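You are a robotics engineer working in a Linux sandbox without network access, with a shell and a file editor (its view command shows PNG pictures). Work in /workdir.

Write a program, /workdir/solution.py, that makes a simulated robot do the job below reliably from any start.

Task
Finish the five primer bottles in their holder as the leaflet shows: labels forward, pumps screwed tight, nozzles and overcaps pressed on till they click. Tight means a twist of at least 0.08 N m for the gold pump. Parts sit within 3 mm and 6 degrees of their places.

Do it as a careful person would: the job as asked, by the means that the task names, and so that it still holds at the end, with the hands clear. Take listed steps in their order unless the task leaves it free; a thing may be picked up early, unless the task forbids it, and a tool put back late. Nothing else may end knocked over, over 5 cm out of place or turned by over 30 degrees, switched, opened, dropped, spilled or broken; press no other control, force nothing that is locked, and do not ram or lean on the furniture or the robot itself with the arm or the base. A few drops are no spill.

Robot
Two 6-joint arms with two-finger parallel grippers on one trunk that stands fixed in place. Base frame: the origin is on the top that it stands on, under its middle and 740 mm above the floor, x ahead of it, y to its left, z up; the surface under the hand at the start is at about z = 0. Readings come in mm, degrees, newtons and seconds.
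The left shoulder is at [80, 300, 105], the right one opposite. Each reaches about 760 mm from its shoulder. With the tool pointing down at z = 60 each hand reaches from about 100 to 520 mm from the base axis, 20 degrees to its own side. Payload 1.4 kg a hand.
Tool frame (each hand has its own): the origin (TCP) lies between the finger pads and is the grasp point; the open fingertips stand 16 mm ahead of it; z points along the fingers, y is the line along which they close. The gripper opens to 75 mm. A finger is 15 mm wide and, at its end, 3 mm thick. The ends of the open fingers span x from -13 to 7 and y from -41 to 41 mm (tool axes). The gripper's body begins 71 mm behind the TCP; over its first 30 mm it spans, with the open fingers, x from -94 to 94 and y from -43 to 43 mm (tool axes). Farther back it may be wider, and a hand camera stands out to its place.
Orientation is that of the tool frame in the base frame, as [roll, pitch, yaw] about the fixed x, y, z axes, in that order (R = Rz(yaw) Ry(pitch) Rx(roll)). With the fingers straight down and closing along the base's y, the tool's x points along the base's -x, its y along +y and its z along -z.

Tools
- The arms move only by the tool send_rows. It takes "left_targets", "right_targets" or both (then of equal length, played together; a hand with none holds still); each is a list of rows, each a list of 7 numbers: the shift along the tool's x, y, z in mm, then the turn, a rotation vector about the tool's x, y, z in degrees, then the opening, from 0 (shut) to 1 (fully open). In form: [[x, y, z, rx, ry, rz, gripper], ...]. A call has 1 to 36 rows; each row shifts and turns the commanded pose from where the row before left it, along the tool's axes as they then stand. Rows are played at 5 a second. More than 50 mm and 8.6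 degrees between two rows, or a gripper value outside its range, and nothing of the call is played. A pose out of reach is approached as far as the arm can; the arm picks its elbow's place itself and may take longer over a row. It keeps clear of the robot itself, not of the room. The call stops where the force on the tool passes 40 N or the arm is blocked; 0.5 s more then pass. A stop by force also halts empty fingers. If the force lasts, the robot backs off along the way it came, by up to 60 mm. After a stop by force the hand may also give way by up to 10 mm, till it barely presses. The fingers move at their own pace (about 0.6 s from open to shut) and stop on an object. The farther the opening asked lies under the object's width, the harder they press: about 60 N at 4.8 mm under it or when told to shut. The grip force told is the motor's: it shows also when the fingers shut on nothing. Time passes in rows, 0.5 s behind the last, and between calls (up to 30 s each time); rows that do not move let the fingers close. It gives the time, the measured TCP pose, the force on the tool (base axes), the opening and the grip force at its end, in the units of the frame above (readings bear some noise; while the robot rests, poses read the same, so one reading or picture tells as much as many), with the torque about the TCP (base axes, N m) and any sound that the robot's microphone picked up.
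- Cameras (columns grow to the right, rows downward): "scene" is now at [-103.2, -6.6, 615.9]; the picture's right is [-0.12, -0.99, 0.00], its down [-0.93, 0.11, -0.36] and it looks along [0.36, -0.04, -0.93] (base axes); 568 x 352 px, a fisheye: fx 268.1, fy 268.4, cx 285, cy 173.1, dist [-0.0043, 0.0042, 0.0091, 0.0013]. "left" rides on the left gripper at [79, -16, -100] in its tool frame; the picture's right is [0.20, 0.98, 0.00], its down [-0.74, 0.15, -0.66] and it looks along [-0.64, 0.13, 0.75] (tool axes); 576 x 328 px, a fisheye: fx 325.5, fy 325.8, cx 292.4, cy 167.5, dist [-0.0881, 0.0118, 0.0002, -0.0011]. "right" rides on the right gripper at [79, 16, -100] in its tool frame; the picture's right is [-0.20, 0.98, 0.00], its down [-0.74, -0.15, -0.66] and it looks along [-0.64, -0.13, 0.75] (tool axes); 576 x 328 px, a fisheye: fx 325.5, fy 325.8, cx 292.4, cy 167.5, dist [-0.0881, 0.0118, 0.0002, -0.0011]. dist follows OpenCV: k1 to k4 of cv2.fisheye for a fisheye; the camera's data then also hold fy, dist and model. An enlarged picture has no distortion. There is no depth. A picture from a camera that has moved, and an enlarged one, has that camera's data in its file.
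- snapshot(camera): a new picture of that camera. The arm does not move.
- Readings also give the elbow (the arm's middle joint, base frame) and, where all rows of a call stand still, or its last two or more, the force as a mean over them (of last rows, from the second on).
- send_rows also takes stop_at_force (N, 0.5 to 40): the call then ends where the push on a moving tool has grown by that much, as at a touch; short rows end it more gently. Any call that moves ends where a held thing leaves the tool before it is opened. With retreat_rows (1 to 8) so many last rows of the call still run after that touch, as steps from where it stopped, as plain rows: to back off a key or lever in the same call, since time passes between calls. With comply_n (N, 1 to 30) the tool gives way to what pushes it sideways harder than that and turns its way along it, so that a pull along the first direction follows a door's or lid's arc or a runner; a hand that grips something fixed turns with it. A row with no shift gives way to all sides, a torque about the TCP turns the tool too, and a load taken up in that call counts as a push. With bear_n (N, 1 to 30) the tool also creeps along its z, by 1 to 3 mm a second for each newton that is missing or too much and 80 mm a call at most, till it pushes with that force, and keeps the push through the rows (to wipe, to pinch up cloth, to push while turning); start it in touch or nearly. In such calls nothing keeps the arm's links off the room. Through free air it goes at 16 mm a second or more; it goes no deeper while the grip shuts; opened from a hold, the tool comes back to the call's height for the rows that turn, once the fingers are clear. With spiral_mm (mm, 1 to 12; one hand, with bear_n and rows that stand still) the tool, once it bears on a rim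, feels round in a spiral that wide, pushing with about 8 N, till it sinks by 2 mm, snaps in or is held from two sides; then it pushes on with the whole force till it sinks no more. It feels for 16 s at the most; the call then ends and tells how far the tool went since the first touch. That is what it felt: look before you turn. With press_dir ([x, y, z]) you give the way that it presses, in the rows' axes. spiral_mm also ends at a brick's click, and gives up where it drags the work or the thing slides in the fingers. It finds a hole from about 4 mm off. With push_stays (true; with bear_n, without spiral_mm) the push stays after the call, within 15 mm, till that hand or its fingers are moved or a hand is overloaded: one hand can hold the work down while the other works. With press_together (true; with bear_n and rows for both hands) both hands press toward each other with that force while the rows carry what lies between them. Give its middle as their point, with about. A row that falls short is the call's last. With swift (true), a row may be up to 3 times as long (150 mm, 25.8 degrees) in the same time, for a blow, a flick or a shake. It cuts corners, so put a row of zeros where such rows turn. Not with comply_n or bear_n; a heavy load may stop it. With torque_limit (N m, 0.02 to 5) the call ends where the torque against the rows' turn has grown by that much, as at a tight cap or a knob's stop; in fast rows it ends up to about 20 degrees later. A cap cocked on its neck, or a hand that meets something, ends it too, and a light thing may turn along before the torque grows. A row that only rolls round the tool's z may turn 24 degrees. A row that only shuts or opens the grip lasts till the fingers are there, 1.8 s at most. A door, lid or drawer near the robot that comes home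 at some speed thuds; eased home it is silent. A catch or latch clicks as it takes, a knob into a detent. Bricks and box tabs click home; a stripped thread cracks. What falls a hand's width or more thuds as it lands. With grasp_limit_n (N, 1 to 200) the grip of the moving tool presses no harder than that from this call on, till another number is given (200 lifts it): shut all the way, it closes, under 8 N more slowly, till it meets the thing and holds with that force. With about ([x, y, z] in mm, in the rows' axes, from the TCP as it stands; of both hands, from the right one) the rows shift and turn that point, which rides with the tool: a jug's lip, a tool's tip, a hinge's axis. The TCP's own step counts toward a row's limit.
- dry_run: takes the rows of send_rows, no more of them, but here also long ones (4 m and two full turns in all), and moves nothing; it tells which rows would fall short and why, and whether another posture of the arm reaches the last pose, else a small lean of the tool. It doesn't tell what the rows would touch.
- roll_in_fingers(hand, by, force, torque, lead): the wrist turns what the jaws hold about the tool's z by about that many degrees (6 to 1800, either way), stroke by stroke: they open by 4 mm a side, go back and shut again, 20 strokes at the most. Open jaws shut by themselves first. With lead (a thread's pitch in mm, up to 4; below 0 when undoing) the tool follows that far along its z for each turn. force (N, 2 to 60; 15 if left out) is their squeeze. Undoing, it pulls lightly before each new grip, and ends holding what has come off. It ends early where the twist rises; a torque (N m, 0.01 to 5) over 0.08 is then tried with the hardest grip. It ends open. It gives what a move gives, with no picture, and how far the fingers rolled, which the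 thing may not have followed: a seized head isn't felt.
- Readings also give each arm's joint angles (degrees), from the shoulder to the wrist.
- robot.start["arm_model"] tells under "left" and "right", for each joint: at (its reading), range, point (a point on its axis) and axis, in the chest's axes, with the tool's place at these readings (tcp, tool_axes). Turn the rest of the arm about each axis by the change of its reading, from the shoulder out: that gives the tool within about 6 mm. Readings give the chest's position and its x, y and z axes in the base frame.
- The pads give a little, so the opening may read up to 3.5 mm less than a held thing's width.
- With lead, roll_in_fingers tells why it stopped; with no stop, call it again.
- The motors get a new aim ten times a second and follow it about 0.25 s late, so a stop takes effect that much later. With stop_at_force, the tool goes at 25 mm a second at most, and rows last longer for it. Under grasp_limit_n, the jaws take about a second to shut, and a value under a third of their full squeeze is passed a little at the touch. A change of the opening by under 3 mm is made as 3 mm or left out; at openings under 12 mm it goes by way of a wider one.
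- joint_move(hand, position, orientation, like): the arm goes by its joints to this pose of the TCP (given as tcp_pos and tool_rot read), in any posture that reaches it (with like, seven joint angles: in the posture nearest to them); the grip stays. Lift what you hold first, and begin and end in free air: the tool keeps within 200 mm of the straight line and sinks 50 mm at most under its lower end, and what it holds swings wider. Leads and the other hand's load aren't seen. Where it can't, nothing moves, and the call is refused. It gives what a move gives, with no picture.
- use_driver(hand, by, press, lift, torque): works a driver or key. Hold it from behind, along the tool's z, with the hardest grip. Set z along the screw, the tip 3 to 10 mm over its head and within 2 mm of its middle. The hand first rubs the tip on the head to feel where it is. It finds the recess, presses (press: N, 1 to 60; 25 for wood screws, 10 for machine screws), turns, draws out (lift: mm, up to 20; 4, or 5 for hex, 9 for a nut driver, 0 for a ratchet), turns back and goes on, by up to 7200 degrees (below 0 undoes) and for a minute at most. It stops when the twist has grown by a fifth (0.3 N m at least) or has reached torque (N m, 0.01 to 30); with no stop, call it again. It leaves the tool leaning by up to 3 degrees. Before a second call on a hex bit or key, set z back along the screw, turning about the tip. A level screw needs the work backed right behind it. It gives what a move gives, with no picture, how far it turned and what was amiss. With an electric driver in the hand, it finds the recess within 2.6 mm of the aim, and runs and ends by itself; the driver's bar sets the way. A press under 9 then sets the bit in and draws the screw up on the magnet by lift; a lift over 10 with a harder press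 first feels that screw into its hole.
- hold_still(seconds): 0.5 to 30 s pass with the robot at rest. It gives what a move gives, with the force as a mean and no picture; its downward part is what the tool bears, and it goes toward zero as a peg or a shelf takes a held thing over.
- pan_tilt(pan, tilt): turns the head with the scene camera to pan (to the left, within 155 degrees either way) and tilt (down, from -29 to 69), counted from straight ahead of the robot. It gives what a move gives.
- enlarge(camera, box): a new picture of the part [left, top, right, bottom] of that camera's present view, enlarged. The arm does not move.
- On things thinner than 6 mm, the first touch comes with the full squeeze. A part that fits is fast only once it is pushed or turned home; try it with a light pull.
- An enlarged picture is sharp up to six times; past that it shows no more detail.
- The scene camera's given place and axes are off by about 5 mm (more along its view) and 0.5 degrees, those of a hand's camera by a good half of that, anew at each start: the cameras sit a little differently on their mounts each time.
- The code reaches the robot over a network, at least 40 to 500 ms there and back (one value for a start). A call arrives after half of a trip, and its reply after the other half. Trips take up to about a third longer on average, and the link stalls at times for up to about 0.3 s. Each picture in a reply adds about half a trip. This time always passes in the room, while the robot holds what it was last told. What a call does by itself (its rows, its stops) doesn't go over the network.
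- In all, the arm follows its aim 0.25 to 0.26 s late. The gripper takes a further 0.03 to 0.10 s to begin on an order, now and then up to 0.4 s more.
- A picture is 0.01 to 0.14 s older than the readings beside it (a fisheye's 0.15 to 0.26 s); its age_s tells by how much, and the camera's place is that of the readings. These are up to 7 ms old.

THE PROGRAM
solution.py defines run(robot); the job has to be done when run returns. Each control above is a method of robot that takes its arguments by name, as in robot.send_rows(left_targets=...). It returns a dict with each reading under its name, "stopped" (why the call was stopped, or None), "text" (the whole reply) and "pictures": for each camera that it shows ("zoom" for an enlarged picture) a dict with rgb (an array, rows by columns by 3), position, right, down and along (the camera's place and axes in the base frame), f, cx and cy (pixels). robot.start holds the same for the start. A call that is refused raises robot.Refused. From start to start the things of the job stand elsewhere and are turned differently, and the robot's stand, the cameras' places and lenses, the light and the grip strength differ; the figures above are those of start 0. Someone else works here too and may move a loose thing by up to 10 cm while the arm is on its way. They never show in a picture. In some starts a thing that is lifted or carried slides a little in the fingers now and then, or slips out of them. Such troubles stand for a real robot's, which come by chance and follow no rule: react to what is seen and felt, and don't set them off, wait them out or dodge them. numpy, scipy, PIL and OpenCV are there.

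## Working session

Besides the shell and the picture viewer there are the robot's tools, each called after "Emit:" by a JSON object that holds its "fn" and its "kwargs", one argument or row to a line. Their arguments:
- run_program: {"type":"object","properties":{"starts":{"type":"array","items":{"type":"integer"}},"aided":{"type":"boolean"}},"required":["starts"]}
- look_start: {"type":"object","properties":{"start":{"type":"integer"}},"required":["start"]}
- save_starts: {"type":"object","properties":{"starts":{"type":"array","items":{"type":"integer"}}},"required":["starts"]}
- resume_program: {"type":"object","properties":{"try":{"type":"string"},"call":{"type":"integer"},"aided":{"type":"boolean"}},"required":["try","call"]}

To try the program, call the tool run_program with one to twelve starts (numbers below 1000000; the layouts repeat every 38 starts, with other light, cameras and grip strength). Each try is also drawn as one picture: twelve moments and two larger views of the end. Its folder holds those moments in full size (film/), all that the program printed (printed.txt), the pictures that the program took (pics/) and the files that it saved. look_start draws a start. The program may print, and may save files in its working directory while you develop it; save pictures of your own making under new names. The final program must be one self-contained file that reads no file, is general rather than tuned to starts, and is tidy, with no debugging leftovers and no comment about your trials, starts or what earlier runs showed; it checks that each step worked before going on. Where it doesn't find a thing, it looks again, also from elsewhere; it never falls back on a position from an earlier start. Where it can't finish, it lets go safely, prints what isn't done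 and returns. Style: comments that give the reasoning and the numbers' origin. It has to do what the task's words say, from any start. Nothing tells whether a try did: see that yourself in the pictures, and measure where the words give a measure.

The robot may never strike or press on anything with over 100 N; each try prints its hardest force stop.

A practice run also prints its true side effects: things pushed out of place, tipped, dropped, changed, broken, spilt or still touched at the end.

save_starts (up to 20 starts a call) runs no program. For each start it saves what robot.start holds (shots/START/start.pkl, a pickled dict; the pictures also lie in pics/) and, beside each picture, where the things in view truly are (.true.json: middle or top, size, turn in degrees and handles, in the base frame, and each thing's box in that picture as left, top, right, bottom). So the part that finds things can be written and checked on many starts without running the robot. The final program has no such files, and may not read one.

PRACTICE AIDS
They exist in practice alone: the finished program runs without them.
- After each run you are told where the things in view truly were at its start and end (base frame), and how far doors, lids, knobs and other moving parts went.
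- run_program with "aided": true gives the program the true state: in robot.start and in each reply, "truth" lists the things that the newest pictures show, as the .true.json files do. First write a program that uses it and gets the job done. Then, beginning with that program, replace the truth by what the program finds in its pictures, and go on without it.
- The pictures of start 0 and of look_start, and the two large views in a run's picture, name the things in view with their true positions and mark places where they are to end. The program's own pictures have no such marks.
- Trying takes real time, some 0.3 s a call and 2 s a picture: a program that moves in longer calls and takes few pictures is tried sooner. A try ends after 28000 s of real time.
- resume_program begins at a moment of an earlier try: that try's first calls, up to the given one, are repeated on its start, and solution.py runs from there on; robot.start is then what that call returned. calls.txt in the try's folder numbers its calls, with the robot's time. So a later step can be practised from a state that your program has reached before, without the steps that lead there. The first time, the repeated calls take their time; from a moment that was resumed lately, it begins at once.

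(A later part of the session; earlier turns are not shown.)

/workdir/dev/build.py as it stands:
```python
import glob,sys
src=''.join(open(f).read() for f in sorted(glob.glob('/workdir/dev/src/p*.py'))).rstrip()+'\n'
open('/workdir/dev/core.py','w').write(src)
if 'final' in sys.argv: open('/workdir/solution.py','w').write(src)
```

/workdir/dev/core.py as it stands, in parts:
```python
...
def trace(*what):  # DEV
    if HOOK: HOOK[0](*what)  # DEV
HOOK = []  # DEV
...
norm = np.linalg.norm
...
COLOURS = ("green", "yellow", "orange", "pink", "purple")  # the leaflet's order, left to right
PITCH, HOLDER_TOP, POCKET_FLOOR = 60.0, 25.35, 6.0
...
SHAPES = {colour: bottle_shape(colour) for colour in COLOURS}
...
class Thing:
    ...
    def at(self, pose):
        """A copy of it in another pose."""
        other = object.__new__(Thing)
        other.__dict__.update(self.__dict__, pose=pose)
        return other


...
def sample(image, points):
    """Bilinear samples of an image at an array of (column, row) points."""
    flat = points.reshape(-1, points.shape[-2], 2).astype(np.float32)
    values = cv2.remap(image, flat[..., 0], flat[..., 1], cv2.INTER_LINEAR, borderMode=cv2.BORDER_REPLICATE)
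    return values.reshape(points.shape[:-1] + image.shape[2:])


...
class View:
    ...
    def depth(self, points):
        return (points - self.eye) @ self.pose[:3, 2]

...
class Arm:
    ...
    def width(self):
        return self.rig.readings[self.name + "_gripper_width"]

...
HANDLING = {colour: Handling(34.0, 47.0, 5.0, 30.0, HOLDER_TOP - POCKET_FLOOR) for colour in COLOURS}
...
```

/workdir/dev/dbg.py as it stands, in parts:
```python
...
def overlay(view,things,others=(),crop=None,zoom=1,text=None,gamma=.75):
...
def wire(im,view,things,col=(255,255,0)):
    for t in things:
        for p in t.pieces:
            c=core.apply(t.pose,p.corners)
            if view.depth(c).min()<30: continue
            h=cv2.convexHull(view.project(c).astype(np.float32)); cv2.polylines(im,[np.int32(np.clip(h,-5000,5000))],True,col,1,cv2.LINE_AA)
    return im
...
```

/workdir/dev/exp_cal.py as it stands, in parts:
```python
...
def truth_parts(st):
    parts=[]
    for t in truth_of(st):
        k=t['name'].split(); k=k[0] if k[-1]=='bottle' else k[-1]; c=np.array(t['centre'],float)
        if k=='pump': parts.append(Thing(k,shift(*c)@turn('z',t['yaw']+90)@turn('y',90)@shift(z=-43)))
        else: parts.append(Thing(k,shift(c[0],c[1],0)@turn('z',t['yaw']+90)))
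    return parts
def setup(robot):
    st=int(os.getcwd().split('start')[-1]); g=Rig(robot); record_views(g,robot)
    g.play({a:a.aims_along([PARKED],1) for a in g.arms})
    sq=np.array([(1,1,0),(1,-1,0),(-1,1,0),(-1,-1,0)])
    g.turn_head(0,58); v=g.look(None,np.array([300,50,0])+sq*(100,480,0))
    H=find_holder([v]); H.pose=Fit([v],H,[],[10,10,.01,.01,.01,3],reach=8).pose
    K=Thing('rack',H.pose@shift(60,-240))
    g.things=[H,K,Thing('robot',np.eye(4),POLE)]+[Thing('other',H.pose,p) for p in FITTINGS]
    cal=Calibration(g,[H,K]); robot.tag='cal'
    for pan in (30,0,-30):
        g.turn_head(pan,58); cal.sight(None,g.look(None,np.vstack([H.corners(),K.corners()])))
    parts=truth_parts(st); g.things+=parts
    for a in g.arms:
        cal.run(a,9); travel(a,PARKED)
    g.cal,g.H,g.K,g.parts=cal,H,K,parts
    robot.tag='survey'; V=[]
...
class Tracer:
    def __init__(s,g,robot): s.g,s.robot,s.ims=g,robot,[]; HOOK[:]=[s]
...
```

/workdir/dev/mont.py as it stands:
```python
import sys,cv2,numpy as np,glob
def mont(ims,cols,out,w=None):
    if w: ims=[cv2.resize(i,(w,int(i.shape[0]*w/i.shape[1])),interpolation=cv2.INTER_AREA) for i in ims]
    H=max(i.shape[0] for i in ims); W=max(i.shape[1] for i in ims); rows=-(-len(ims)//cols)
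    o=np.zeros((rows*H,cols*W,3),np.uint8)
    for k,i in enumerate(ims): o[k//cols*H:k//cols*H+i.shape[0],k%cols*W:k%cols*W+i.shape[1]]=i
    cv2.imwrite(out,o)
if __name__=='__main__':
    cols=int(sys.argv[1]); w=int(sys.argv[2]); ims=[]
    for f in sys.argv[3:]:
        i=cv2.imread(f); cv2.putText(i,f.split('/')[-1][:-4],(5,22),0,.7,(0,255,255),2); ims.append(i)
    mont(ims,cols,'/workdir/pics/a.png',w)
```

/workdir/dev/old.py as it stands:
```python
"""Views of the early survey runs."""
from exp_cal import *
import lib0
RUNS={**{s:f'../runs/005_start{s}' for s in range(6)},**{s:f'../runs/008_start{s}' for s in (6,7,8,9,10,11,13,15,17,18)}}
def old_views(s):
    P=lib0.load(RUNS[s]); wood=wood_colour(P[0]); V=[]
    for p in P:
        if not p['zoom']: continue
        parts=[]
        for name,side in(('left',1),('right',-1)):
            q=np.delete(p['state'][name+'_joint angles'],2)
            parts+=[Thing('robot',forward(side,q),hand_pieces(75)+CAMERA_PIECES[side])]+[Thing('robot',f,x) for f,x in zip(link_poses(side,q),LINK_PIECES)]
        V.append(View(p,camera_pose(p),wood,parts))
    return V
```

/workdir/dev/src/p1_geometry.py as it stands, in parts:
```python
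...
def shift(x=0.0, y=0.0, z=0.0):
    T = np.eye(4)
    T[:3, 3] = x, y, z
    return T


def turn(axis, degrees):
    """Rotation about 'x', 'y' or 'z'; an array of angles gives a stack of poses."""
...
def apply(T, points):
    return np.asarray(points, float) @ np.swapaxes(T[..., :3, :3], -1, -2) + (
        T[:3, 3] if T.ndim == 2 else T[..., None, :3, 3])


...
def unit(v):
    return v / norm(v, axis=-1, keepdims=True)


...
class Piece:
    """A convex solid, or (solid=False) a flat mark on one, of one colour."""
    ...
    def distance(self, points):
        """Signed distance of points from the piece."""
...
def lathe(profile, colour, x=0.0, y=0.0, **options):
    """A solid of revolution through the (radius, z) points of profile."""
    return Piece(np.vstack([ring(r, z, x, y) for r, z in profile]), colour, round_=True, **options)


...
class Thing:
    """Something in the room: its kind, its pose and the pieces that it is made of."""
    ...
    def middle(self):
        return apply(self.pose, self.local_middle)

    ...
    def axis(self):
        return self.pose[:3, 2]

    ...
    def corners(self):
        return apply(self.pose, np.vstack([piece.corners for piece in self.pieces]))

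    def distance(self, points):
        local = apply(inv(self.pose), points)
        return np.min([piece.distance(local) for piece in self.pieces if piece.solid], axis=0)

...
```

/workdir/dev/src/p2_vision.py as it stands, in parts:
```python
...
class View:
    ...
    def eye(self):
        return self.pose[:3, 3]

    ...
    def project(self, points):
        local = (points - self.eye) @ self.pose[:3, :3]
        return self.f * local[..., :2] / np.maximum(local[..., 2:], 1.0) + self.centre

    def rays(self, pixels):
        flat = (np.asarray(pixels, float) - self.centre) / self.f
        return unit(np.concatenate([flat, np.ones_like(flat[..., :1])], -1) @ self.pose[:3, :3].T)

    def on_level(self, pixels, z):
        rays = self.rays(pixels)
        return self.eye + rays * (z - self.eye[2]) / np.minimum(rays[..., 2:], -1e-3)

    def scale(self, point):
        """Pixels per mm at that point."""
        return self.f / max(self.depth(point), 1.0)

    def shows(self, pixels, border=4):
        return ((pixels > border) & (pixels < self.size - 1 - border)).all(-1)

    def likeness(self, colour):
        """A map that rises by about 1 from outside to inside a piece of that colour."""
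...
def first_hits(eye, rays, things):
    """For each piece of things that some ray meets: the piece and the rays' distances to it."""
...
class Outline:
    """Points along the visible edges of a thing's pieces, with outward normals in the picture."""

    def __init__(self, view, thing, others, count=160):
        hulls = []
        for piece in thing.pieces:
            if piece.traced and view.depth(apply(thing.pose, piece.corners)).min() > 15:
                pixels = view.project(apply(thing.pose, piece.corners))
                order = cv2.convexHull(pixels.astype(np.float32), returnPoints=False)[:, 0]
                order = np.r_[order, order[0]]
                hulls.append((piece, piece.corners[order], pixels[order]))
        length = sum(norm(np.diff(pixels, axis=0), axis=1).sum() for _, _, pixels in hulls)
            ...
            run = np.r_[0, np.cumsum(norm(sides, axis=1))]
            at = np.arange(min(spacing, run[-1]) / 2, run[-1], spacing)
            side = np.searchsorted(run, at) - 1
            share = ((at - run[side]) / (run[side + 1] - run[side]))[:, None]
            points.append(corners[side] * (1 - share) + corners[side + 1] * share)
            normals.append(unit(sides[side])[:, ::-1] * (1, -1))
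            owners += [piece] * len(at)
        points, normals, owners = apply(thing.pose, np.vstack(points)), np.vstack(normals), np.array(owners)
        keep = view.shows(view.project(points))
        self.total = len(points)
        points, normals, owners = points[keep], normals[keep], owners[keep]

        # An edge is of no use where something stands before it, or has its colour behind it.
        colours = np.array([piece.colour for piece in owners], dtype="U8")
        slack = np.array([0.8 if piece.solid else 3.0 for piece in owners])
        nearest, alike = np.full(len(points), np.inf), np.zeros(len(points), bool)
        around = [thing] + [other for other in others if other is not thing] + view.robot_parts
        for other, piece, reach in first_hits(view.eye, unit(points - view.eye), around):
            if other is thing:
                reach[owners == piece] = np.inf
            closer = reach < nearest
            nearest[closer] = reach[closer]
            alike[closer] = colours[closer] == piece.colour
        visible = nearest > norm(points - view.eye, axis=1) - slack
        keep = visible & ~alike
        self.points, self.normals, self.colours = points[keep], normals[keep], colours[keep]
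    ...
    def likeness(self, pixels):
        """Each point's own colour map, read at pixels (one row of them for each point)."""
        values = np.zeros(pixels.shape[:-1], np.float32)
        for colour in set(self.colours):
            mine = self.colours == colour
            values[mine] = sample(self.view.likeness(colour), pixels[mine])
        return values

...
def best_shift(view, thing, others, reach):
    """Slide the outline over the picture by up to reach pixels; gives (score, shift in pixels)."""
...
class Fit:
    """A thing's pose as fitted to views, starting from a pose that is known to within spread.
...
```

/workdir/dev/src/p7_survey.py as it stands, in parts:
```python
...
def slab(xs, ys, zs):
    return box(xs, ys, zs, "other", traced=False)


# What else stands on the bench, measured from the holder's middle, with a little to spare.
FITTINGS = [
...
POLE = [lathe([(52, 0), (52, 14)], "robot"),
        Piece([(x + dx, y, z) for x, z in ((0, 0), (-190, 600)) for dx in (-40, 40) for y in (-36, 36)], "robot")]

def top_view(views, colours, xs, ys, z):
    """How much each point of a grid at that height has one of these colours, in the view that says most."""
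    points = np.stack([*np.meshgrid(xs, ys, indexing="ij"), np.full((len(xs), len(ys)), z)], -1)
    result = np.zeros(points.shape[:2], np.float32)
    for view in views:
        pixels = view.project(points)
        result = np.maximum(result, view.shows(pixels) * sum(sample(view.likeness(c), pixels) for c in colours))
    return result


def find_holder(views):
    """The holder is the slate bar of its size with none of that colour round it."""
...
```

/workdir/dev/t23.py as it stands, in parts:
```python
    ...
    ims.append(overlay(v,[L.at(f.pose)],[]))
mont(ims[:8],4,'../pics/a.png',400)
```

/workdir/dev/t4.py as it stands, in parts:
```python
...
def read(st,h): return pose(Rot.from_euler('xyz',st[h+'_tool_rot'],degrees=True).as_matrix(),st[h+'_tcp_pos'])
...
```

```bash
cd /workdir/dev; python - <<'EOF'
def sub(f,a,b):
    s=open(f).read(); assert s.count(a)==1,(f,a,s.count(a)); open(f,'w').write(s.replace(a,b))
f='src/p7_survey.py'
s=open(f).read(); i=s.index('# What else stands'); j=s.index('def top_view')
s=s[:i]+'''# What else is there, with a little to spare: these count from the holder's middle ...
FITTINGS = [[slab((-90, 165), (-720, -495), (0, 75)), slab((110, 420), (-900, -495), (0, 350))],  # tester stand
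            [slab((425, 600), (-900, 700), (0, 900))], [slab((-600, 600), (620, 800), (0, 900))]]  # wall, shelves
# ... and these from the base: the head's pole and the arms' feet.
TRUNK = [[lathe([(53, 0), (53, 14)], "robot"),
          Piece([(x + dx, y, z) for x, z in ((5, 0), (-185, 600)) for dx in (-42, 42) for y in (-38, 38)], "robot")],
         [slab((23, 96), (199, 401), (0, 8))], [slab((23, 96), (-401, -199), (0, 8))]]
# The leaflet is a board that leans back by 30 degrees; its frame lies in the middle of its foot.
SHAPES["leaflet"] = [
    Piece(apply(turn("y", 30), list(itertools.product((0, 4), (-210, 210), (0, 335)))), "white"),
    Piece([(x, y, z) for x, z in ((6, 0), (175, 0), (171, 288)) for y in (-190, 190)], "other", traced=False)]


'''+s[j:]+'''

def find_leaflet(views, holder):
    """Its foot is the place behind the holder where the bench turns white over the board's width."""
    xs, ys = holder.pose[0, 3] + np.arange(150, 330, 2.0), holder.pose[1, 3] + np.arange(-400, 500, 2.0)
    white = cv2.boxFilter(top_view(views, ("white",), xs, ys, 0), -1, (210, 7), borderType=cv2.BORDER_CONSTANT)
    rise = white[8:] - white[:-8]
    i, j = np.unravel_index(rise.argmax(), rise.shape)
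    leaflet = Thing("leaflet", shift(xs[i + 4], ys[j]))
    leaflet.pose = Fit(views, leaflet, [], (5, 8, 0.01, 0.01, 0.5, 3), reach=14, pivot=leaflet.pose[:3, 3]).pose
    return leaflet


# ======================================================================================
# Finding the parts
# ======================================================================================

# The patch by which a part is first noticed: its colour, its size and its height in the part.
PATCHES = {colour: (colour, 42.0, 36.0) for colour in COLOURS}
PATCHES.update(pump=("gold", 24.0, 63.0), nozzle=("white", 16.0, 7.0), overcap=("dark", 28.0, 15.0))
KINDS = COLOURS + ("overcap", "pump", "nozzle")  # those that hide most come first


def patches(view, kind):
    """Pixels at which the view has a patch of that kind's colour and size."""
    colour, size, _ = PATCHES[kind]
    size *= view.scale(view.on_level(view.size / 2, 0))
    skip = max(int(size / 12), 1)
    image = view.likeness(colour)
    image = cv2.blur(np.clip(image / 3 - 0.25, 0, 1) if colour == "dark" else image, (skip, skip))[::skip, ::skip]
    inner, outer = (cv2.GaussianBlur(image, (0, 0), share * size / skip) for share in (0.22, 0.7))
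    standing_out = inner - 0.8 * outer
    peaks = (standing_out == cv2.dilate(standing_out, np.ones((7, 7)))) & (standing_out > 0.17)
    return np.argwhere(peaks)[:, ::-1] * float(skip)


def rest_poses(kind, odd):
    """The ways in which such a part rests, with its patch over the origin: the usual or the odd ones."""
    to_patch = shift(z=-PATCHES[kind][2])
    radius = HANDLING[kind].width / 2

    def lying(height, tilt, spins=(0,)):
        return [shift(z=height) @ turn("z", yaw) @ turn("y", tilt) @ turn("z", spin) @ to_patch
                for yaw in range(0, 360 if kind in COLOURS + ("pump",) else 180, 10) for spin in spins]

    if kind == "pump":  # an odd one leans on the holder or lies on it
        return lying(13, 110) + lying(21, 128) + lying(radius + HOLDER_TOP, 90) if odd else lying(radius, 90)
    if odd:
        return lying(radius, 90, (0, 90) if kind in COLOURS else (0,))
    return list(turn("z", np.arange(0, 180 if kind in COLOURS else 1, 12)))


def match(view, kind, pixel, others, odd):
    """The part of that kind that best explains the patch at pixel: (quality, part), or None."""
    guesses = []
    for pose in rest_poses(kind, odd):
        height = apply(pose, (0, 0, PATCHES[kind][2]))[2]
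        patch = view.on_level(pixel, height)
        guess = Thing(kind, shift(*patch[:2]) @ pose)
        if min(other.distance(patch) for other in others) > 0 or odd:
            score, pixels = best_shift(view, guess, others, 0.25 * PATCHES[kind][1] * view.scale(patch))
            guesses.append((score, guess.at(shift(*view.on_level(pixel + pixels, height) - patch) @ guess.pose)))
    best = None
    for score, guess in sorted(guesses, key=lambda each: -each[0])[:3]:
        if score > 0.15:
            tilt = 6.0 if odd and kind == "pump" else 0.3
            fit = Fit([view], guess, others, (4, 4, 0.3, tilt, tilt, 8), reach=5)
            part = guess.at(fit.pose)
            whole = Outline(view, part, [], free=True)
            quality = fit.score * min(fit.seen * whole.total / max(len(whole.points), 1) + 0.25, 1)
            trace("match", view, part, fit, quality)
            if best is None or quality > best[0]:
                best = quality, part
    return best


def overlap(a, b):
    """Whether two things reach into each other by more than measuring can explain."""
    return any(one.distance(np.array([apply(other.pose, piece.middle) for piece in other.pieces])).min() < -1.0
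               for one, other in ((a, b), (b, a)))


def find_parts(views, kind, known, odd=False):
    """The parts of that kind that the views show besides the known things, the surest first."""
    found = []
    for view in views:
        for pixel in patches(view, kind):
            ray, reach = view.rays(pixel[None]), norm(view.on_level(pixel, 45.0) - view.eye)
            hidden = any(hits[0] < reach for _, _, hits in first_hits(view.eye, ray, known + view.robot_parts))
            if not hidden:
                found.append(match(view, kind, pixel, known, odd))
    parts = []
    for quality, part in sorted(filter(None, found), key=lambda each: -each[0]):
        part.quality = quality
        if quality > 0.3 and not any(overlap(part, other) for other in parts):
            parts.append(part)
    return parts
'''
open(f,'w').write(s)
f='src/p2_vision.py'
sub(f,"def __init__(self, view, thing, others, count=160):","def __init__(self, view, thing, others, count=160, free=False):")
sub(f,"keep = view.shows(view.project(points))\n","keep = view.shows(view.project(points)) | free\n")
sub(f,"+ view.robot_parts\n","+ view.robot_parts * (not free)\n")
s=open('exp_cal.py').read().replace("Thing('robot',np.eye(4),POLE)]","*[Thing('robot',np.eye(4),p) for p in TRUNK]]"); open('exp_cal.py','w').write(s)
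EOF
python build.py; cat > t24.py <<'EOF'
from old import *
from dbg import *
import sys
for s in map(int,sys.argv[1:]):
    t0=time.time(); V=old_views(s); H=find_holder(V); v=max(V,key=lambda v:len(Outline(v,H,[]).pixels)); H.pose=Fit([v],H,[],[10,10,.01,.01,.01,3],reach=8).pose
    K=Thing('rack',H.pose@shift(60.5,-240.3)); K.pose=Fit(V,K,[],[5,5,.01,.01,.01,1],reach=8).pose
    known=[H,K,find_leaflet(V,H)]+[Thing('robot',np.eye(4),p) for p in TRUNK]+[Thing('other',H.pose,p) for p in FITTINGS]; T=truth_parts(s); out=[]; P=[]
    for kind in KINDS:
        F=find_parts(V,kind,known); tr=[t for t in T if t.kind==kind]
        out.append(kind[:3]+':'+' '.join(f'{p.quality:.2f}'+('' if any(norm(p.middle-t.middle)<16 for t in tr) else f'?({p.middle[0]:.0f},{p.middle[1]:.0f})') for p in F)+''.join(f' MISS({t.middle[0]:.0f},{t.middle[1]:.0f})' for t in tr if not any(norm(p.middle-t.middle)<16 for p in F)))
        known+=[p for p in F[:1 if kind in COLOURS else 5] if p.quality>.55]; P+=F
    print(s,f'{time.time()-t0:.0f}s',' | '.join(out),flush=True)
    mont([wire(overlay(v,P,known),v,known[2:3]) for v in V],3,f'../pics/d{s}.png')
EOF
(OMP_NUM_THREADS=1 python t24.py 0 1 2 3 4 5 6 7 > o1.txt 2>&1 &  OMP_NUM_THREADS=1 python t24.py 8 9 10 11 13 15 17 18 > o2.txt 2>&1; wait); cat o1.txt o2.txt
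```

```text
0 6s gre:0.91 0.37?(-84,258) | yel:0.91 | ora:0.93 | pin:0.91 | pur:0.87 0.41?(394,-72) | ove:0.98 0.89?(228,-126) 0.88 0.80 0.73?(503,-306) 0.58?(146,-213) 0.57 0.56?(218,-305) 0.50?(405,-84) 0.47?(274,352) 0.46?(406,-10) 0.45?(282,-160) 0.44?(279,138) 0.44?(253,-126) 0.43?(208,593) 0.43?(458,-169) 0.42?(153,-200) 0.41?(283,151) 0.40?(-78,287) 0.39?(272,4) 0.37?(287,340) 0.35?(272,-78) 0.34?(34,-271) 0.32?(378,604) 0.31?(269,280) 0.30?(359,596) MISS(172,-327) | pum:0.98 0.97 0.96 0.93 MISS(529,-294) | noz:1.00 1.00 0.97 0.97 0.82 0.47?(526,-295) 0.42?(498,-325) 0.37?(291,-168) 0.35?(235,-297) 0.31?(517,-339)
1 6s gre:0.85 0.35?(-80,273) | yel:0.76 0.37?(420,300) | ora:0.92 | pin:0.94 0.47?(477,30) | pur:0.70 | ove:1.00 1.00?(559,-198) 0.92 0.89 0.80 0.70?(505,-266) 0.70?(467,-144) 0.62?(187,-98) 0.55?(377,88) 0.54?(238,-154) 0.51?(225,641) 0.49?(100,128) 0.48?(286,-120) 0.47?(374,258) 0.43?(413,157) 0.39?(210,627) 0.39?(285,191) 0.38?(248,-181) 0.38?(389,625) 0.36?(-73,303) 0.35?(77,-213) 0.34?(400,161) 0.34?(395,640) 0.33?(77,212) 0.31?(466,17) 0.31?(341,-455) | pum:0.96 0.95 0.94 0.93 0.90 | noz:0.96 0.93 0.89 0.77 0.71 0.53?(336,-108) 0.38?(295,-125)
2 7s gre:0.90 0.39?(-87,235) | yel:0.93 | ora:0.92 | pin:0.89 | pur:0.84 | ove:1.00?(514,-457) 1.00 1.00 0.92 0.60?(163,-277) 0.56?(152,-113) 0.55?(268,-219) 0.50?(204,542) 0.45?(107,553) 0.40?(-82,263) 0.40?(33,205) 0.40?(274,-436) 0.37?(218,283) 0.36?(350,550) 0.36?(133,552) 0.35?(201,290) 0.33?(139,-98) 0.33?(27,270) 0.33?(-81,326) 0.32?(70,217) 0.32?(30,-276) 0.32?(69,-209) MISS(134,-428) | pum:0.97 0.92 0.81 0.71 0.63?(335,-132) | noz:0.84 0.74 0.71 0.69 0.47?(-84,344) 0.43?(327,89) 0.31?(342,-228)
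3 5s gre:0.89 | yel:0.76 | ora:0.91 | pin:0.86 0.43?(374,448) 0.35?(274,323) | pur:0.82 | ove:1.00 0.93 0.91?(408,19) 0.89 0.85?(416,-261) 0.82 0.72?(191,-46) 0.70?(428,88) 0.57?(126,-179) 0.47?(290,-65) 0.45?(498,-93) 0.43?(407,712) 0.43?(239,270) 0.38?(281,339) 0.37?(473,-87) 0.36?(44,202) 0.33?(301,387) 0.32?(288,242) 0.32?(-70,328) 0.32?(342,148) 0.31?(354,-391) 0.30?(82,-228) 0.30?(82,-207) | pum:0.95 0.92 0.92 0.87 MISS(434,-267) | noz:1.00 0.94 0.88 0.75 0.69 0.39?(478,-282) 0.39?(280,-709) 0.35?(476,-295) 0.34?(340,-52) 0.33?(461,-275) 0.33?(20,-51) 0.30?(397,-709)
4 6s gre:0.92 | yel:0.86 | ora:0.89 0.45?(450,299) | pin:0.34?(345,504) MISS(28,477) | pur:0.87 | ove:1.00 1.00?(530,-106) 0.92 0.89 0.86 0.81?(495,-205) 0.63?(350,528) 0.60?(137,-8) 0.58?(411,303) 0.55?(290,498) 0.51?(294,-224) 0.48?(287,37) 0.47?(290,-63) 0.47?(334,440) 0.45?(376,-62) 0.45?(267,18) 0.45?(714,110) 0.42?(430,-62) 0.40?(450,-781) 0.36?(462,-847) 0.35?(282,346) 0.34?(461,-813) 0.33?(407,-803) 0.32?(435,301) 0.32?(273,275) 0.31?(75,-211) 0.30?(272,216) 0.30?(277,192) | pum:0.98 0.95 0.93 0.88?(483,-205) 0.80 | noz:0.95?(363,124) 0.92 0.84 0.81 0.70 0.46?(678,105) 0.41?(333,-613) 0.39?(385,-769) 0.36?(272,-601) 0.34?(238,-644) 0.34?(332,-675) 0.33?(239,-651) 0.32?(263,-625) 0.32?(238,-632)
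5 6s gre:0.99 0.39?(-86,260) | yel:0.79 | ora:0.94 | pin:0.88 | pur:0.94 | ove:1.00?(381,-333) 1.00 0.94 0.86 0.86?(355,-188) 0.64?(424,276) 0.55?(294,-216) 0.55?(463,-103) 0.53?(448,-338) 0.50?(278,-207) 0.48?(541,-351) 0.42?(274,137) 0.42?(209,593) 0.40?(-80,289) 0.40?(373,-59) 0.40?(453,47) 0.39?(291,-176) 0.37?(272,-147) 0.37?(33,210) 0.36?(274,-158) 0.34?(440,55) 0.31?(270,-70) 0.30?(26,-271) | pum:0.99 0.95 0.95 0.91?(286,-193) 0.90 | noz:0.93?(403,-414) 0.89 0.88 0.83 0.78 0.34?(287,159) 0.31?(286,-162) 0.31?(550,-336) 0.31?(264,-192)
6 5s gre:0.96 0.48?(-125,273) 0.42?(-128,-257) 0.41?(-125,252) 0.34?(-128,-315) | yel:0.86 | ora:0.77 | pin:0.85 | pur:0.88 | ove:1.00 0.86 0.85 0.84 0.67?(335,-3) 0.60?(424,-133) 0.52?(389,-37) 0.50?(333,660) 0.49?(229,-2) 0.49?(354,291) 0.44?(226,186) 0.42?(304,102) 0.42?(235,-113) 0.38?(353,402) 0.36?(238,206) 0.32?(374,-48) 0.31?(39,207) | pum:0.96 0.94 0.87 MISS(360,-2) MISS(244,7) | noz:0.97?(248,-394) 0.83 0.82 0.69?(490,252) 0.66 0.66 0.66?(494,258) 0.61 0.58 0.39?(669,300) 0.38?(535,268) 0.38?(656,296) 0.38?(246,215) 0.37?(600,283) 0.34?(23,-44) 0.31?(454,-147) 0.30?(400,1)
7 6s gre:0.95 0.43?(-121,-247) 0.43?(-129,304) 0.41?(-129,256) 0.38?(-121,-315) | yel:0.90 | ora:0.91 | pin:0.99 | pur:0.85 | ove:1.00 1.00 0.89?(404,-159) 0.88 0.75 0.60?(123,-137) 0.60?(406,-425) 0.51?(308,-93) 0.46?(499,-383) 0.44?(232,153) 0.41?(237,167) 0.37?(43,-203) 0.36?(80,-203) 0.35?(232,19) 0.34?(42,9) 0.32?(335,626) | pum:0.98 0.98 0.92 0.92 0.87 | noz:0.97 0.91 0.88 0.81 0.78 0.75?(90,44) 0.72 0.70 0.58?(508,272) 0.55?(518,272) 0.53?(83,47) 0.51?(229,-267) 0.49?(481,-270) 0.49?(313,-112) 0.48?(213,-256) 0.48?(292,156) 0.47?(507,-140) 0.45?(481,-241) 0.38?(661,307) 0.38?(142,-132) 0.37?(563,284) 0.36?(106,-147) 0.35?(252,-151) 0.33?(674,315) 0.33?(606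,294) 0.32?(182,-239) 0.32?(11,54) 0.31?(170,-109) 0.30?(296,-32)
8 5s gre:0.81 | yel:0.89 | ora:0.79 0.38?(247,421) | pin:0.80 | pur:0.81 | ove:1.00 0.98?(406,-255) 0.87 0.84 0.80 0.53?(270,200) 0.53?(514,-351) 0.52?(463,375) 0.51?(285,-102) 0.49?(545,-305) 0.46?(451,60) 0.43?(370,281) 0.42?(457,281) 0.40?(37,-200) 0.38?(273,213) 0.38?(72,146) 0.35?(335,275) 0.34?(275,-80) 0.33?(413,100) 0.32?(269,419) 0.30?(266,-429) 0.30?(77,-205) | pum:0.97 0.93?(482,51) 0.88 0.88 0.88 | noz:0.83 0.76 0.71 0.69 0.68 0.66 0.63?(95,59) 0.55 0.51?(225,-174) 0.40?(275,-166) 0.38?(283,221) 0.34?(451,71) 0.31?(559,-288)
9 5s gre:0.94 | yel:0.83 0.33?(336,24) | ora:0.93 | pin:0.87 0.53 | pur:0.93 | ove:1.00 0.94 0.91 0.86 0.80?(258,-265) 0.64?(289,-95) 0.64?(206,-150) 0.63?(229,-359) 0.55?(286,197) 0.53?(414,344) 0.53?(360,-360) 0.52?(372,670) 0.48?(188,228) 0.47?(262,-19) 0.46?(292,-107) 0.42?(262,12) 0.41?(292,-314) 0.39?(359,29) 0.35?(43,3) 0.32?(261,-51) 0.31?(289,209) 0.31?(261,-31) | pum:0.97 0.96 0.95 0.91 0.89 | noz:0.79 0.77 0.76?(115,151) 0.70 0.63 0.50?(531,-222) 0.50?(547,399) 0.40?(234,-186) 0.35?(671,443) 0.35?(714,459) 0.34?(605,420) 0.34?(230,-351) 0.32?(228,-139) 0.31?(303,-122)
10 5s gre:0.93 | yel:0.81 | ora:0.98 | pin:0.88 | pur:0.96 | ove:0.98 0.91 0.87 0.86?(495,-31) 0.83 0.70?(458,-356) 0.65?(287,-381) 0.59?(436,94) 0.56?(405,-35) 0.52?(406,-49) 0.47?(247,234) 0.46?(451,301) 0.45?(288,-149) 0.44?(344,620) 0.40?(35,-202) 0.40?(446,99) 0.39?(277,164) 0.37?(235,331) 0.36?(72,-203) 0.35?(363,620) 0.34?(186,118) 0.33?(60,-203) 0.31?(-140,339) | pum:0.96 0.96 0.93 0.89 MISS(188,-364) | noz:0.90 0.89?(435,-162) 0.85 0.84 0.74 0.73?(428,-161) 0.66 0.54?(526,-263) 0.45?(332,-138) 0.44?(139,-130) 0.42?(526,-235) 0.35?(193,-353) 0.32?(609,613)
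11 6s gre:0.94 | yel:0.86 | ora:0.88 | pin:0.83 | pur:0.87 | ove:0.88 0.86?(437,95) 0.83 0.83 0.82 0.58?(158,271) 0.58?(378,213) 0.55?(279,537) 0.52?(106,-59) 0.51?(315,-0) 0.49?(350,-16) 0.47?(291,-63) 0.47?(367,-61) 0.43?(301,-12) 0.43?(545,-15) 0.42?(280,40) 0.42?(423,-63) 0.42?(191,405) 0.41?(322,433) 0.33?(378,-10) 0.32?(62,-210) | pum:0.93 0.93 0.91 0.91 0.91 | noz:0.91?(246,22) 0.89 0.83 0.77 0.68 0.58?(495,40) 0.49?(329,57) 0.37?(330,-610) 0.35?(334,-641) 0.34?(289,34)
13 6s gre:0.91 | yel:0.91 | ora:0.94 | pin:0.91 0.67?(301,223) | pur:0.89 | ove:1.00?(610,-254) 1.00 1.00 1.00 0.90 0.64?(503,-279) 0.55?(291,-157) 0.53?(395,-460) 0.52?(503,17) 0.51?(445,-94) 0.46?(298,324) 0.45?(296,207) 0.44?(351,626) 0.36?(367,38) 0.35?(-133,338) 0.34?(376,-443) 0.31?(37,-2) | pum:0.97 0.97 0.91 0.89 0.56?(491,-280) | noz:0.97 0.93 0.90 0.81?(172,20) 0.70 0.64?(561,216) 0.49?(342,-146) 0.37?(646,233) 0.37?(614,226) 0.37?(663,236)
15 6s gre:0.97 0.49?(-92,204) 0.35?(228,391) | yel:0.72 | ora:0.98 | pin:0.77 0.64?(372,129) | pur:0.88 | ove:1.00 1.00 0.89?(381,-222) 0.82 0.66 0.65?(222,-366) 0.49?(385,-138) 0.48?(189,-220) 0.48?(33,-202) 0.47?(278,-30) 0.42?(210,-318) 0.42?(236,415) 0.41?(-86,225) 0.39?(192,403) 0.39?(288,414) 0.36?(173,-208) 0.31?(-172,318) | pum:0.98 0.96 0.95 0.85 MISS(157,-376) | noz:0.96 0.86 0.83 0.82 0.81 0.47?(-91,292) 0.42?(394,-160) 0.37?(-80,292) 0.36?(533,-221) 0.31?(295,-25)
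17 5s gre: MISS(333,646) | yel:0.93 | ora:0.87 | pin:0.66 0.53?(288,553) 0.31?(426,-673) | pur:0.97 | ove:1.00 0.89 0.87?(369,137) 0.86 0.86 0.62?(487,-56) 0.61?(178,147) 0.53?(292,139) 0.52?(270,441) 0.52?(460,-94) 0.50?(339,325) 0.48?(365,31) 0.47?(435,-660) 0.47?(366,6) 0.47?(351,29) 0.45?(460,-706) 0.43?(33,-208) 0.43?(287,36) 0.40?(278,136) 0.39?(269,180) 0.38?(189,459) 0.38?(397,-698) 0.37?(327,556) 0.35?(71,-206) 0.34?(173,459) 0.34?(30,273) 0.33?(248,169) 0.32?(709,94) 0.31?(68,226) 0.31?(58,-209) 0.31?(31,212) | pum:0.97 0.96 0.95 0.95 0.92 | noz:0.94 0.89 0.86 0.36?(383,-666) 0.35?(333,-633) 0.35?(234,-534) 0.34?(333,-571) 0.32?(235,-560) 0.32?(235,-496) 0.32?(261,-517) 0.32?(203,146) 0.32?(235,-549) 0.31?(487,-113)
18 6s gre:0.96 0.41?(-90,241) | yel:0.99 | ora:0.95 | pin:0.94 | pur:0.91 | ove:1.00 1.00 0.93?(377,-142) 0.84 0.82 0.50?(284,-523) 0.47?(422,-465) 0.46?(279,58) 0.45?(207,508) 0.39?(298,508) 0.37?(31,212) 0.36?(222,-372) 0.34?(165,508) 0.31?(-83,265) | pum:0.98 0.94 0.88 0.88 0.80 | noz:0.94?(239,-33) 0.90 0.83 0.74 0.67 0.49?(329,45) 0.44?(330,-251) 0.39?(263,88) 0.34?(233,-160) 0.31?(202,-189)
```

```bash
cd /workdir/dev; python - <<'EOF'
def sub(f,a,b):
    s=open(f).read(); assert s.count(a)==1,(f,a,s.count(a)); open(f,'w').write(s.replace(a,b))
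f='src/p7_survey.py'
sub(f,"for y in (-190, 190)]","for y in (-208, 208)]")
s=open(f).read(); i=s.index('def patches('); j=s.index('def rest_poses')
s=s[:i]+'''def patch_map(view, kind):
    colour = PATCHES[kind][0]
    return np.clip(view.likeness(colour) / 1.5 - 1.5, 0, 1) if colour == "dark" else view.likeness(colour)


def patches(view, kind):
    """Pixels at which the view has a patch of that kind's colour and size."""
    size = PATCHES[kind][1] * view.scale(view.on_level(view.size / 2, 0))
    skip = max(int(size / 12), 1)
    image = cv2.blur(patch_map(view, kind), (skip, skip))[::skip, ::skip]
    inner, outer = (cv2.GaussianBlur(image, (0, 0), share * size / skip) for share in (0.22, 0.7))
    standing_out = inner - 0.8 * outer
    peaks = (standing_out == cv2.dilate(standing_out, np.ones((7, 7)))) & (standing_out > 0.15)
    return np.argwhere(peaks)[:, ::-1] * float(skip)


def unhidden(view, points, others):
    """Which of these points the view shows."""
    reach, rays = norm(points - view.eye, axis=1), unit(points - view.eye)
    free = view.shows(view.project(points)) & (view.depth(points) > 20)
    for _, _, hits in first_hits(view.eye, rays, list(others) + view.robot_parts):
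        free &= hits > reach
    return free


def quality_of(view, part, fit, others):
    """From 0 to 1: how well outline and colour agree with the part, and how much of it shows."""
    whole = Outline(view, part, [], free=True)
    showing = fit.seen * whole.total / max(len(whole.points), 1)
    main = part.pieces[0]
    inside = apply(part.pose, main.middle + np.vstack([(main.corners[::3] - main.middle) * k for k in (0.4, 0.75)]))
    inside = inside[unhidden(view, inside, others)]
    filled = sample(patch_map(view, part.kind), view.project(inside)).mean() if len(inside) else 0.0
    return fit.score * min(showing + 0.25, 1) * min(filled / 0.45, 1)


'''+s[j:]
s=s[:s.index("            part = guess.at(fit.pose)\n")]+'''            part = guess.at(fit.pose)
            part.quality = quality_of(view, part, fit, others)
            if best is None or part.quality > best.quality:
                best = part
    return best


def overlap(a, b):
    """Whether two things reach into each other by more than measuring can explain."""
    def cores(thing):
        return apply(thing.pose, np.vstack([piece.middle + (piece.corners[::5] - piece.middle) * k
                                            for piece in thing.pieces for k in (0, 0.5)]))
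    return a.distance(cores(b)).min() < -1.5 or b.distance(cores(a)).min() < -1.5


def find_parts(views, wanted, known, odd=False):
    """The parts that the views show besides the known things; wanted tells how many of each kind are sought."""
    sought = [(view, kind, pixel) for kind, count in wanted.items() if count > 0
              for view in views for pixel in patches(view, kind)]
    parts = []
    for least in (0.8, 0.62):  # the sure ones first, as they may hide some of the others
        others = known + parts
        matches = [match(view, kind, pixel, others, odd) for view, kind, pixel in sought
                   if sum(part.kind == kind for part in parts) < wanted[kind]
                   and view.on_level(pixel, 0)[0] > BENCH_FRONT
                   and unhidden(view, view.on_level(pixel[None], 40.0 if odd else 27.0), others)[0]]
        for part in sorted(filter(None, matches), key=lambda each: -each.quality):
            trace("match", part)
            if (part.quality > least and sum(other.kind == part.kind for other in parts) < wanted[part.kind]
                    and not any(overlap(part, other) for other in parts + [k for k in known if k.kind in KINDS])):
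                parts.append(part)
    return parts
'''
s=s.replace('''at pixel: (quality, part), or None.''','at pixel, with its quality; or None.').replace('''KINDS = COLOURS + ("overcap", "pump", "nozzle")  # those that hide most come first''','''KINDS = {**dict.fromkeys(COLOURS, 1), "pump": 5, "nozzle": 5, "overcap": 5}
BENCH_FRONT = -40.0''')
open(f,'w').write(s)
EOF
python build.py; cat > t24.py <<'EOF'
from old import *
from dbg import *
import sys
for s in map(int,sys.argv[1:]):
    t0=time.time(); V=old_views(s); H=find_holder(V); v=max(V,key=lambda v:len(Outline(v,H,[]).pixels)); H.pose=Fit([v],H,[],[10,10,.01,.01,.01,3],reach=8).pose
    K=Thing('rack',H.pose@shift(60.5,-240.3)); K.pose=Fit(V,K,[],[5,5,.01,.01,.01,1],reach=8).pose
    known=[H,K,find_leaflet(V,H)]+[Thing('robot',np.eye(4),p) for p in TRUNK]+[Thing('other',H.pose,p) for p in FITTINGS]; T=truth_parts(s); M=[]; HOOK[:]=[lambda w,p:M.append(p)]
    P=find_parts(V,{k:n+1 for k,n in KINDS.items()},known); near=lambda p,L:any(p.kind==t.kind and norm(p.middle-t.middle)<16 for t in L); f=lambda p:f'{p.kind[:3]}({p.middle[0]:.0f},{p.middle[1]:.0f})'
    extra=find_parts(V,{'pump':5-sum(p.kind=='pump' for p in P)},known+P,odd=True); P+=extra
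    rej=sorted([m for m in M if not near(m,P)],key=lambda m:-m.quality)[:2]
    print(s,f'{time.time()-t0:.0f}s',len(P),[k for k,n in KINDS.items() if sum(p.kind==k for p in P)>n],'low',[f'{f(p)}{p.quality:.2f}' for p in P if p.quality<.72],'miss',[f(t) for t in T if not near(t,P)],'rej',[f'{f(p)}{p.quality:.2f}' for p in rej],'odd',[(f(p),p.axis[2].round(2),round(p.quality,2)) for p in extra],flush=True)
    mont([wire(overlay(v,P,known+P),v,known[2:3]) for v in V],3,f'../pics/d{s}.png')
EOF
(OMP_NUM_THREADS=1 python t24.py 0 1 2 3 4 5 6 7 > o1.txt 2>&1 &  OMP_NUM_THREADS=1 python t24.py 8 9 10 11 13 15 17 18 > o2.txt 2>&1; wait); cat o1.txt o2.txt | tr -d "'"
```

```text
0 7s 19 [] low [] miss [ove(172,-327)] rej [ove(253,-46)0.57, ove(253,-46)0.57] odd []
1 9s 20 [] low [noz(215,-4)0.71, pur(477,30)0.70] miss [] rej [noz(470,334)0.57, noz(470,334)0.57] odd []
2 10s 18 [] low [noz(350,-45)0.71, noz(464,-69)0.69, pum(335,-132)0.63] miss [ove(134,-428)] rej [ove(210,551)0.53, ove(210,551)0.53] odd []
3 9s 20 [] low [noz(201,40)0.69] miss [] rej [noz(458,-286)0.55, noz(118,-170)0.50] odd []
4 9s 19 [] low [noz(472,55)0.70, pum(403,290)0.66] miss [pin(28,477)] rej [noz(471,333)0.64, noz(482,338)0.59] odd []
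5 8s 19 [] low [] miss [yel(421,75)] rej [noz(447,285)0.51, noz(454,296)0.51] odd []
6 13s 18 [] low [noz(490,252)0.69, noz(456,-118)0.66] miss [noz(119,-26), noz(32,154)] rej [pum(426,-138)0.86, pum(380,-52)0.85] odd [(pum(247,5), np.float64(-0.63), np.float64(0.89))]
7 9s 20 [] low [] miss [] rej [noz(508,272)0.58, noz(508,272)0.58] odd []
8 6s 20 [] low [noz(392,227)0.69, noz(349,119)0.68, noz(95,59)0.63] miss [] rej [noz(225,-174)0.51, noz(225,-174)0.51] odd []
9 7s 20 [] low [noz(180,-281)0.70, noz(143,52)0.63] miss [] rej [pin(397,345)0.53, noz(393,16)0.51] odd []
10 11s 20 [] low [noz(149,-22)0.66] miss [pum(188,-364)] rej [pum(427,-336)0.86, pum(443,83)0.85] odd [(pum(131,-129), np.float64(-0.06), np.float32(0.9))]
11 7s 20 [] low [noz(400,5)0.68] miss [] rej [noz(495,40)0.58, noz(495,40)0.58] odd []
13 14s 21 [nozzle] low [noz(439,31)0.70, noz(499,-279)0.69] miss [] rej [pum(155,-17)0.91, pum(420,-78)0.80] odd [(pum(491,33), np.float64(-0.05), np.float32(0.94))]
15 14s 19 [] low [yel(456,-109)0.72, ove(355,-266)0.66] miss [pum(157,-376)] rej [pum(168,-229)0.79, pum(167,-229)0.78] odd [(pum(363,-152), np.float64(0.02), np.float32(0.89))]
17 7s 17 [] low [pin(311,582)0.66] miss [gre(333,646)] rej [noz(321,584)0.62, noz(321,584)0.62] odd []
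18 9s 20 [] low [noz(181,97)0.67] miss [] rej [noz(276,255)0.52, noz(398,133)0.47] odd []
```

```bash
cd /workdir/dev; python - <<'EOF'
def sub(f,a,b):
    s=open(f).read(); assert s.count(a)==1,(f,a,s.count(a)); open(f,'w').write(s.replace(a,b))
f='src/p7_survey.py'
sub(f,'''                   if sum(part.kind == kind for part in parts) < wanted[kind]
                   and view.on_level(pixel, 0)[0] > BENCH_FRONT
                   and unhidden(view, view.on_level(pixel[None], 40.0 if odd else 27.0), others)[0]]
''','''                   if sum(part.kind == kind for part in parts) < wanted[kind]
                   and unexplained(view, kind, pixel, others, odd)]
''')
sub(f,'''def find_parts(''','''def unexplained(view, kind, pixel, others, odd):
    """Whether a patch lies over the bench and belongs to none of the others."""
    height = 40.0 if odd else 13.0 if kind == "pump" else PATCHES[kind][2]
    patch, bench = view.on_level(pixel[None], height), view.on_level(pixel[None], 0.0)
    return (patch[0, 0] > BENCH_FRONT and unhidden(view, patch, others)[0]
            and unhidden(view, bench, [other for other in others if other.kind == kind])[0])


def find_parts(''')
EOF
python build.py; cat > t25.py <<'EOF'
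from old import *
from dbg import *
ims=[]
for s,kind,c in ((6,'nozzle',(490,252)),(7,'nozzle',(508,272)),(4,'nozzle',(471,333)),(8,'nozzle',(95,59)),(9,'nozzle',(143,52)),(10,'nozzle',(149,-22)),(13,'nozzle',(499,-279)),(5,'yellow',(421,75)),(2,'pump',(335,-132)),(4,'pump',(403,290))):
    V=old_views(s); c=np.array([*c,7.]); best=None
    for v in V:
        for px in patches(v,kind):
            if norm(v.on_level(px,PATCHES[kind][2] if kind!='pump' else 13)[:2]-c[:2])<25:
                m=match(v,kind,px,[Thing('holder',shift(2000))],False)
                if m and (best is None or m.quality>best[0].quality): best=m,v
    if best is None: print('none',s); continue
    m,v=best; a=overlay(v,[m],crop=(m.middle,22 if kind=='nozzle' else 55),zoom=260,text=f'{s} {m.quality:.2f}'); r=v.rgb; v.rgb=np.repeat(patch_map(v,kind)[...,None],3,2)*255
    ims.append(np.vstack([a,overlay(v,[],crop=(m.middle,22 if kind=='nozzle' else 55),zoom=260,gamma=1)]))
mont(ims,5,'../pics/a.png')
EOF
python t25.py
```

```text
none 4
```

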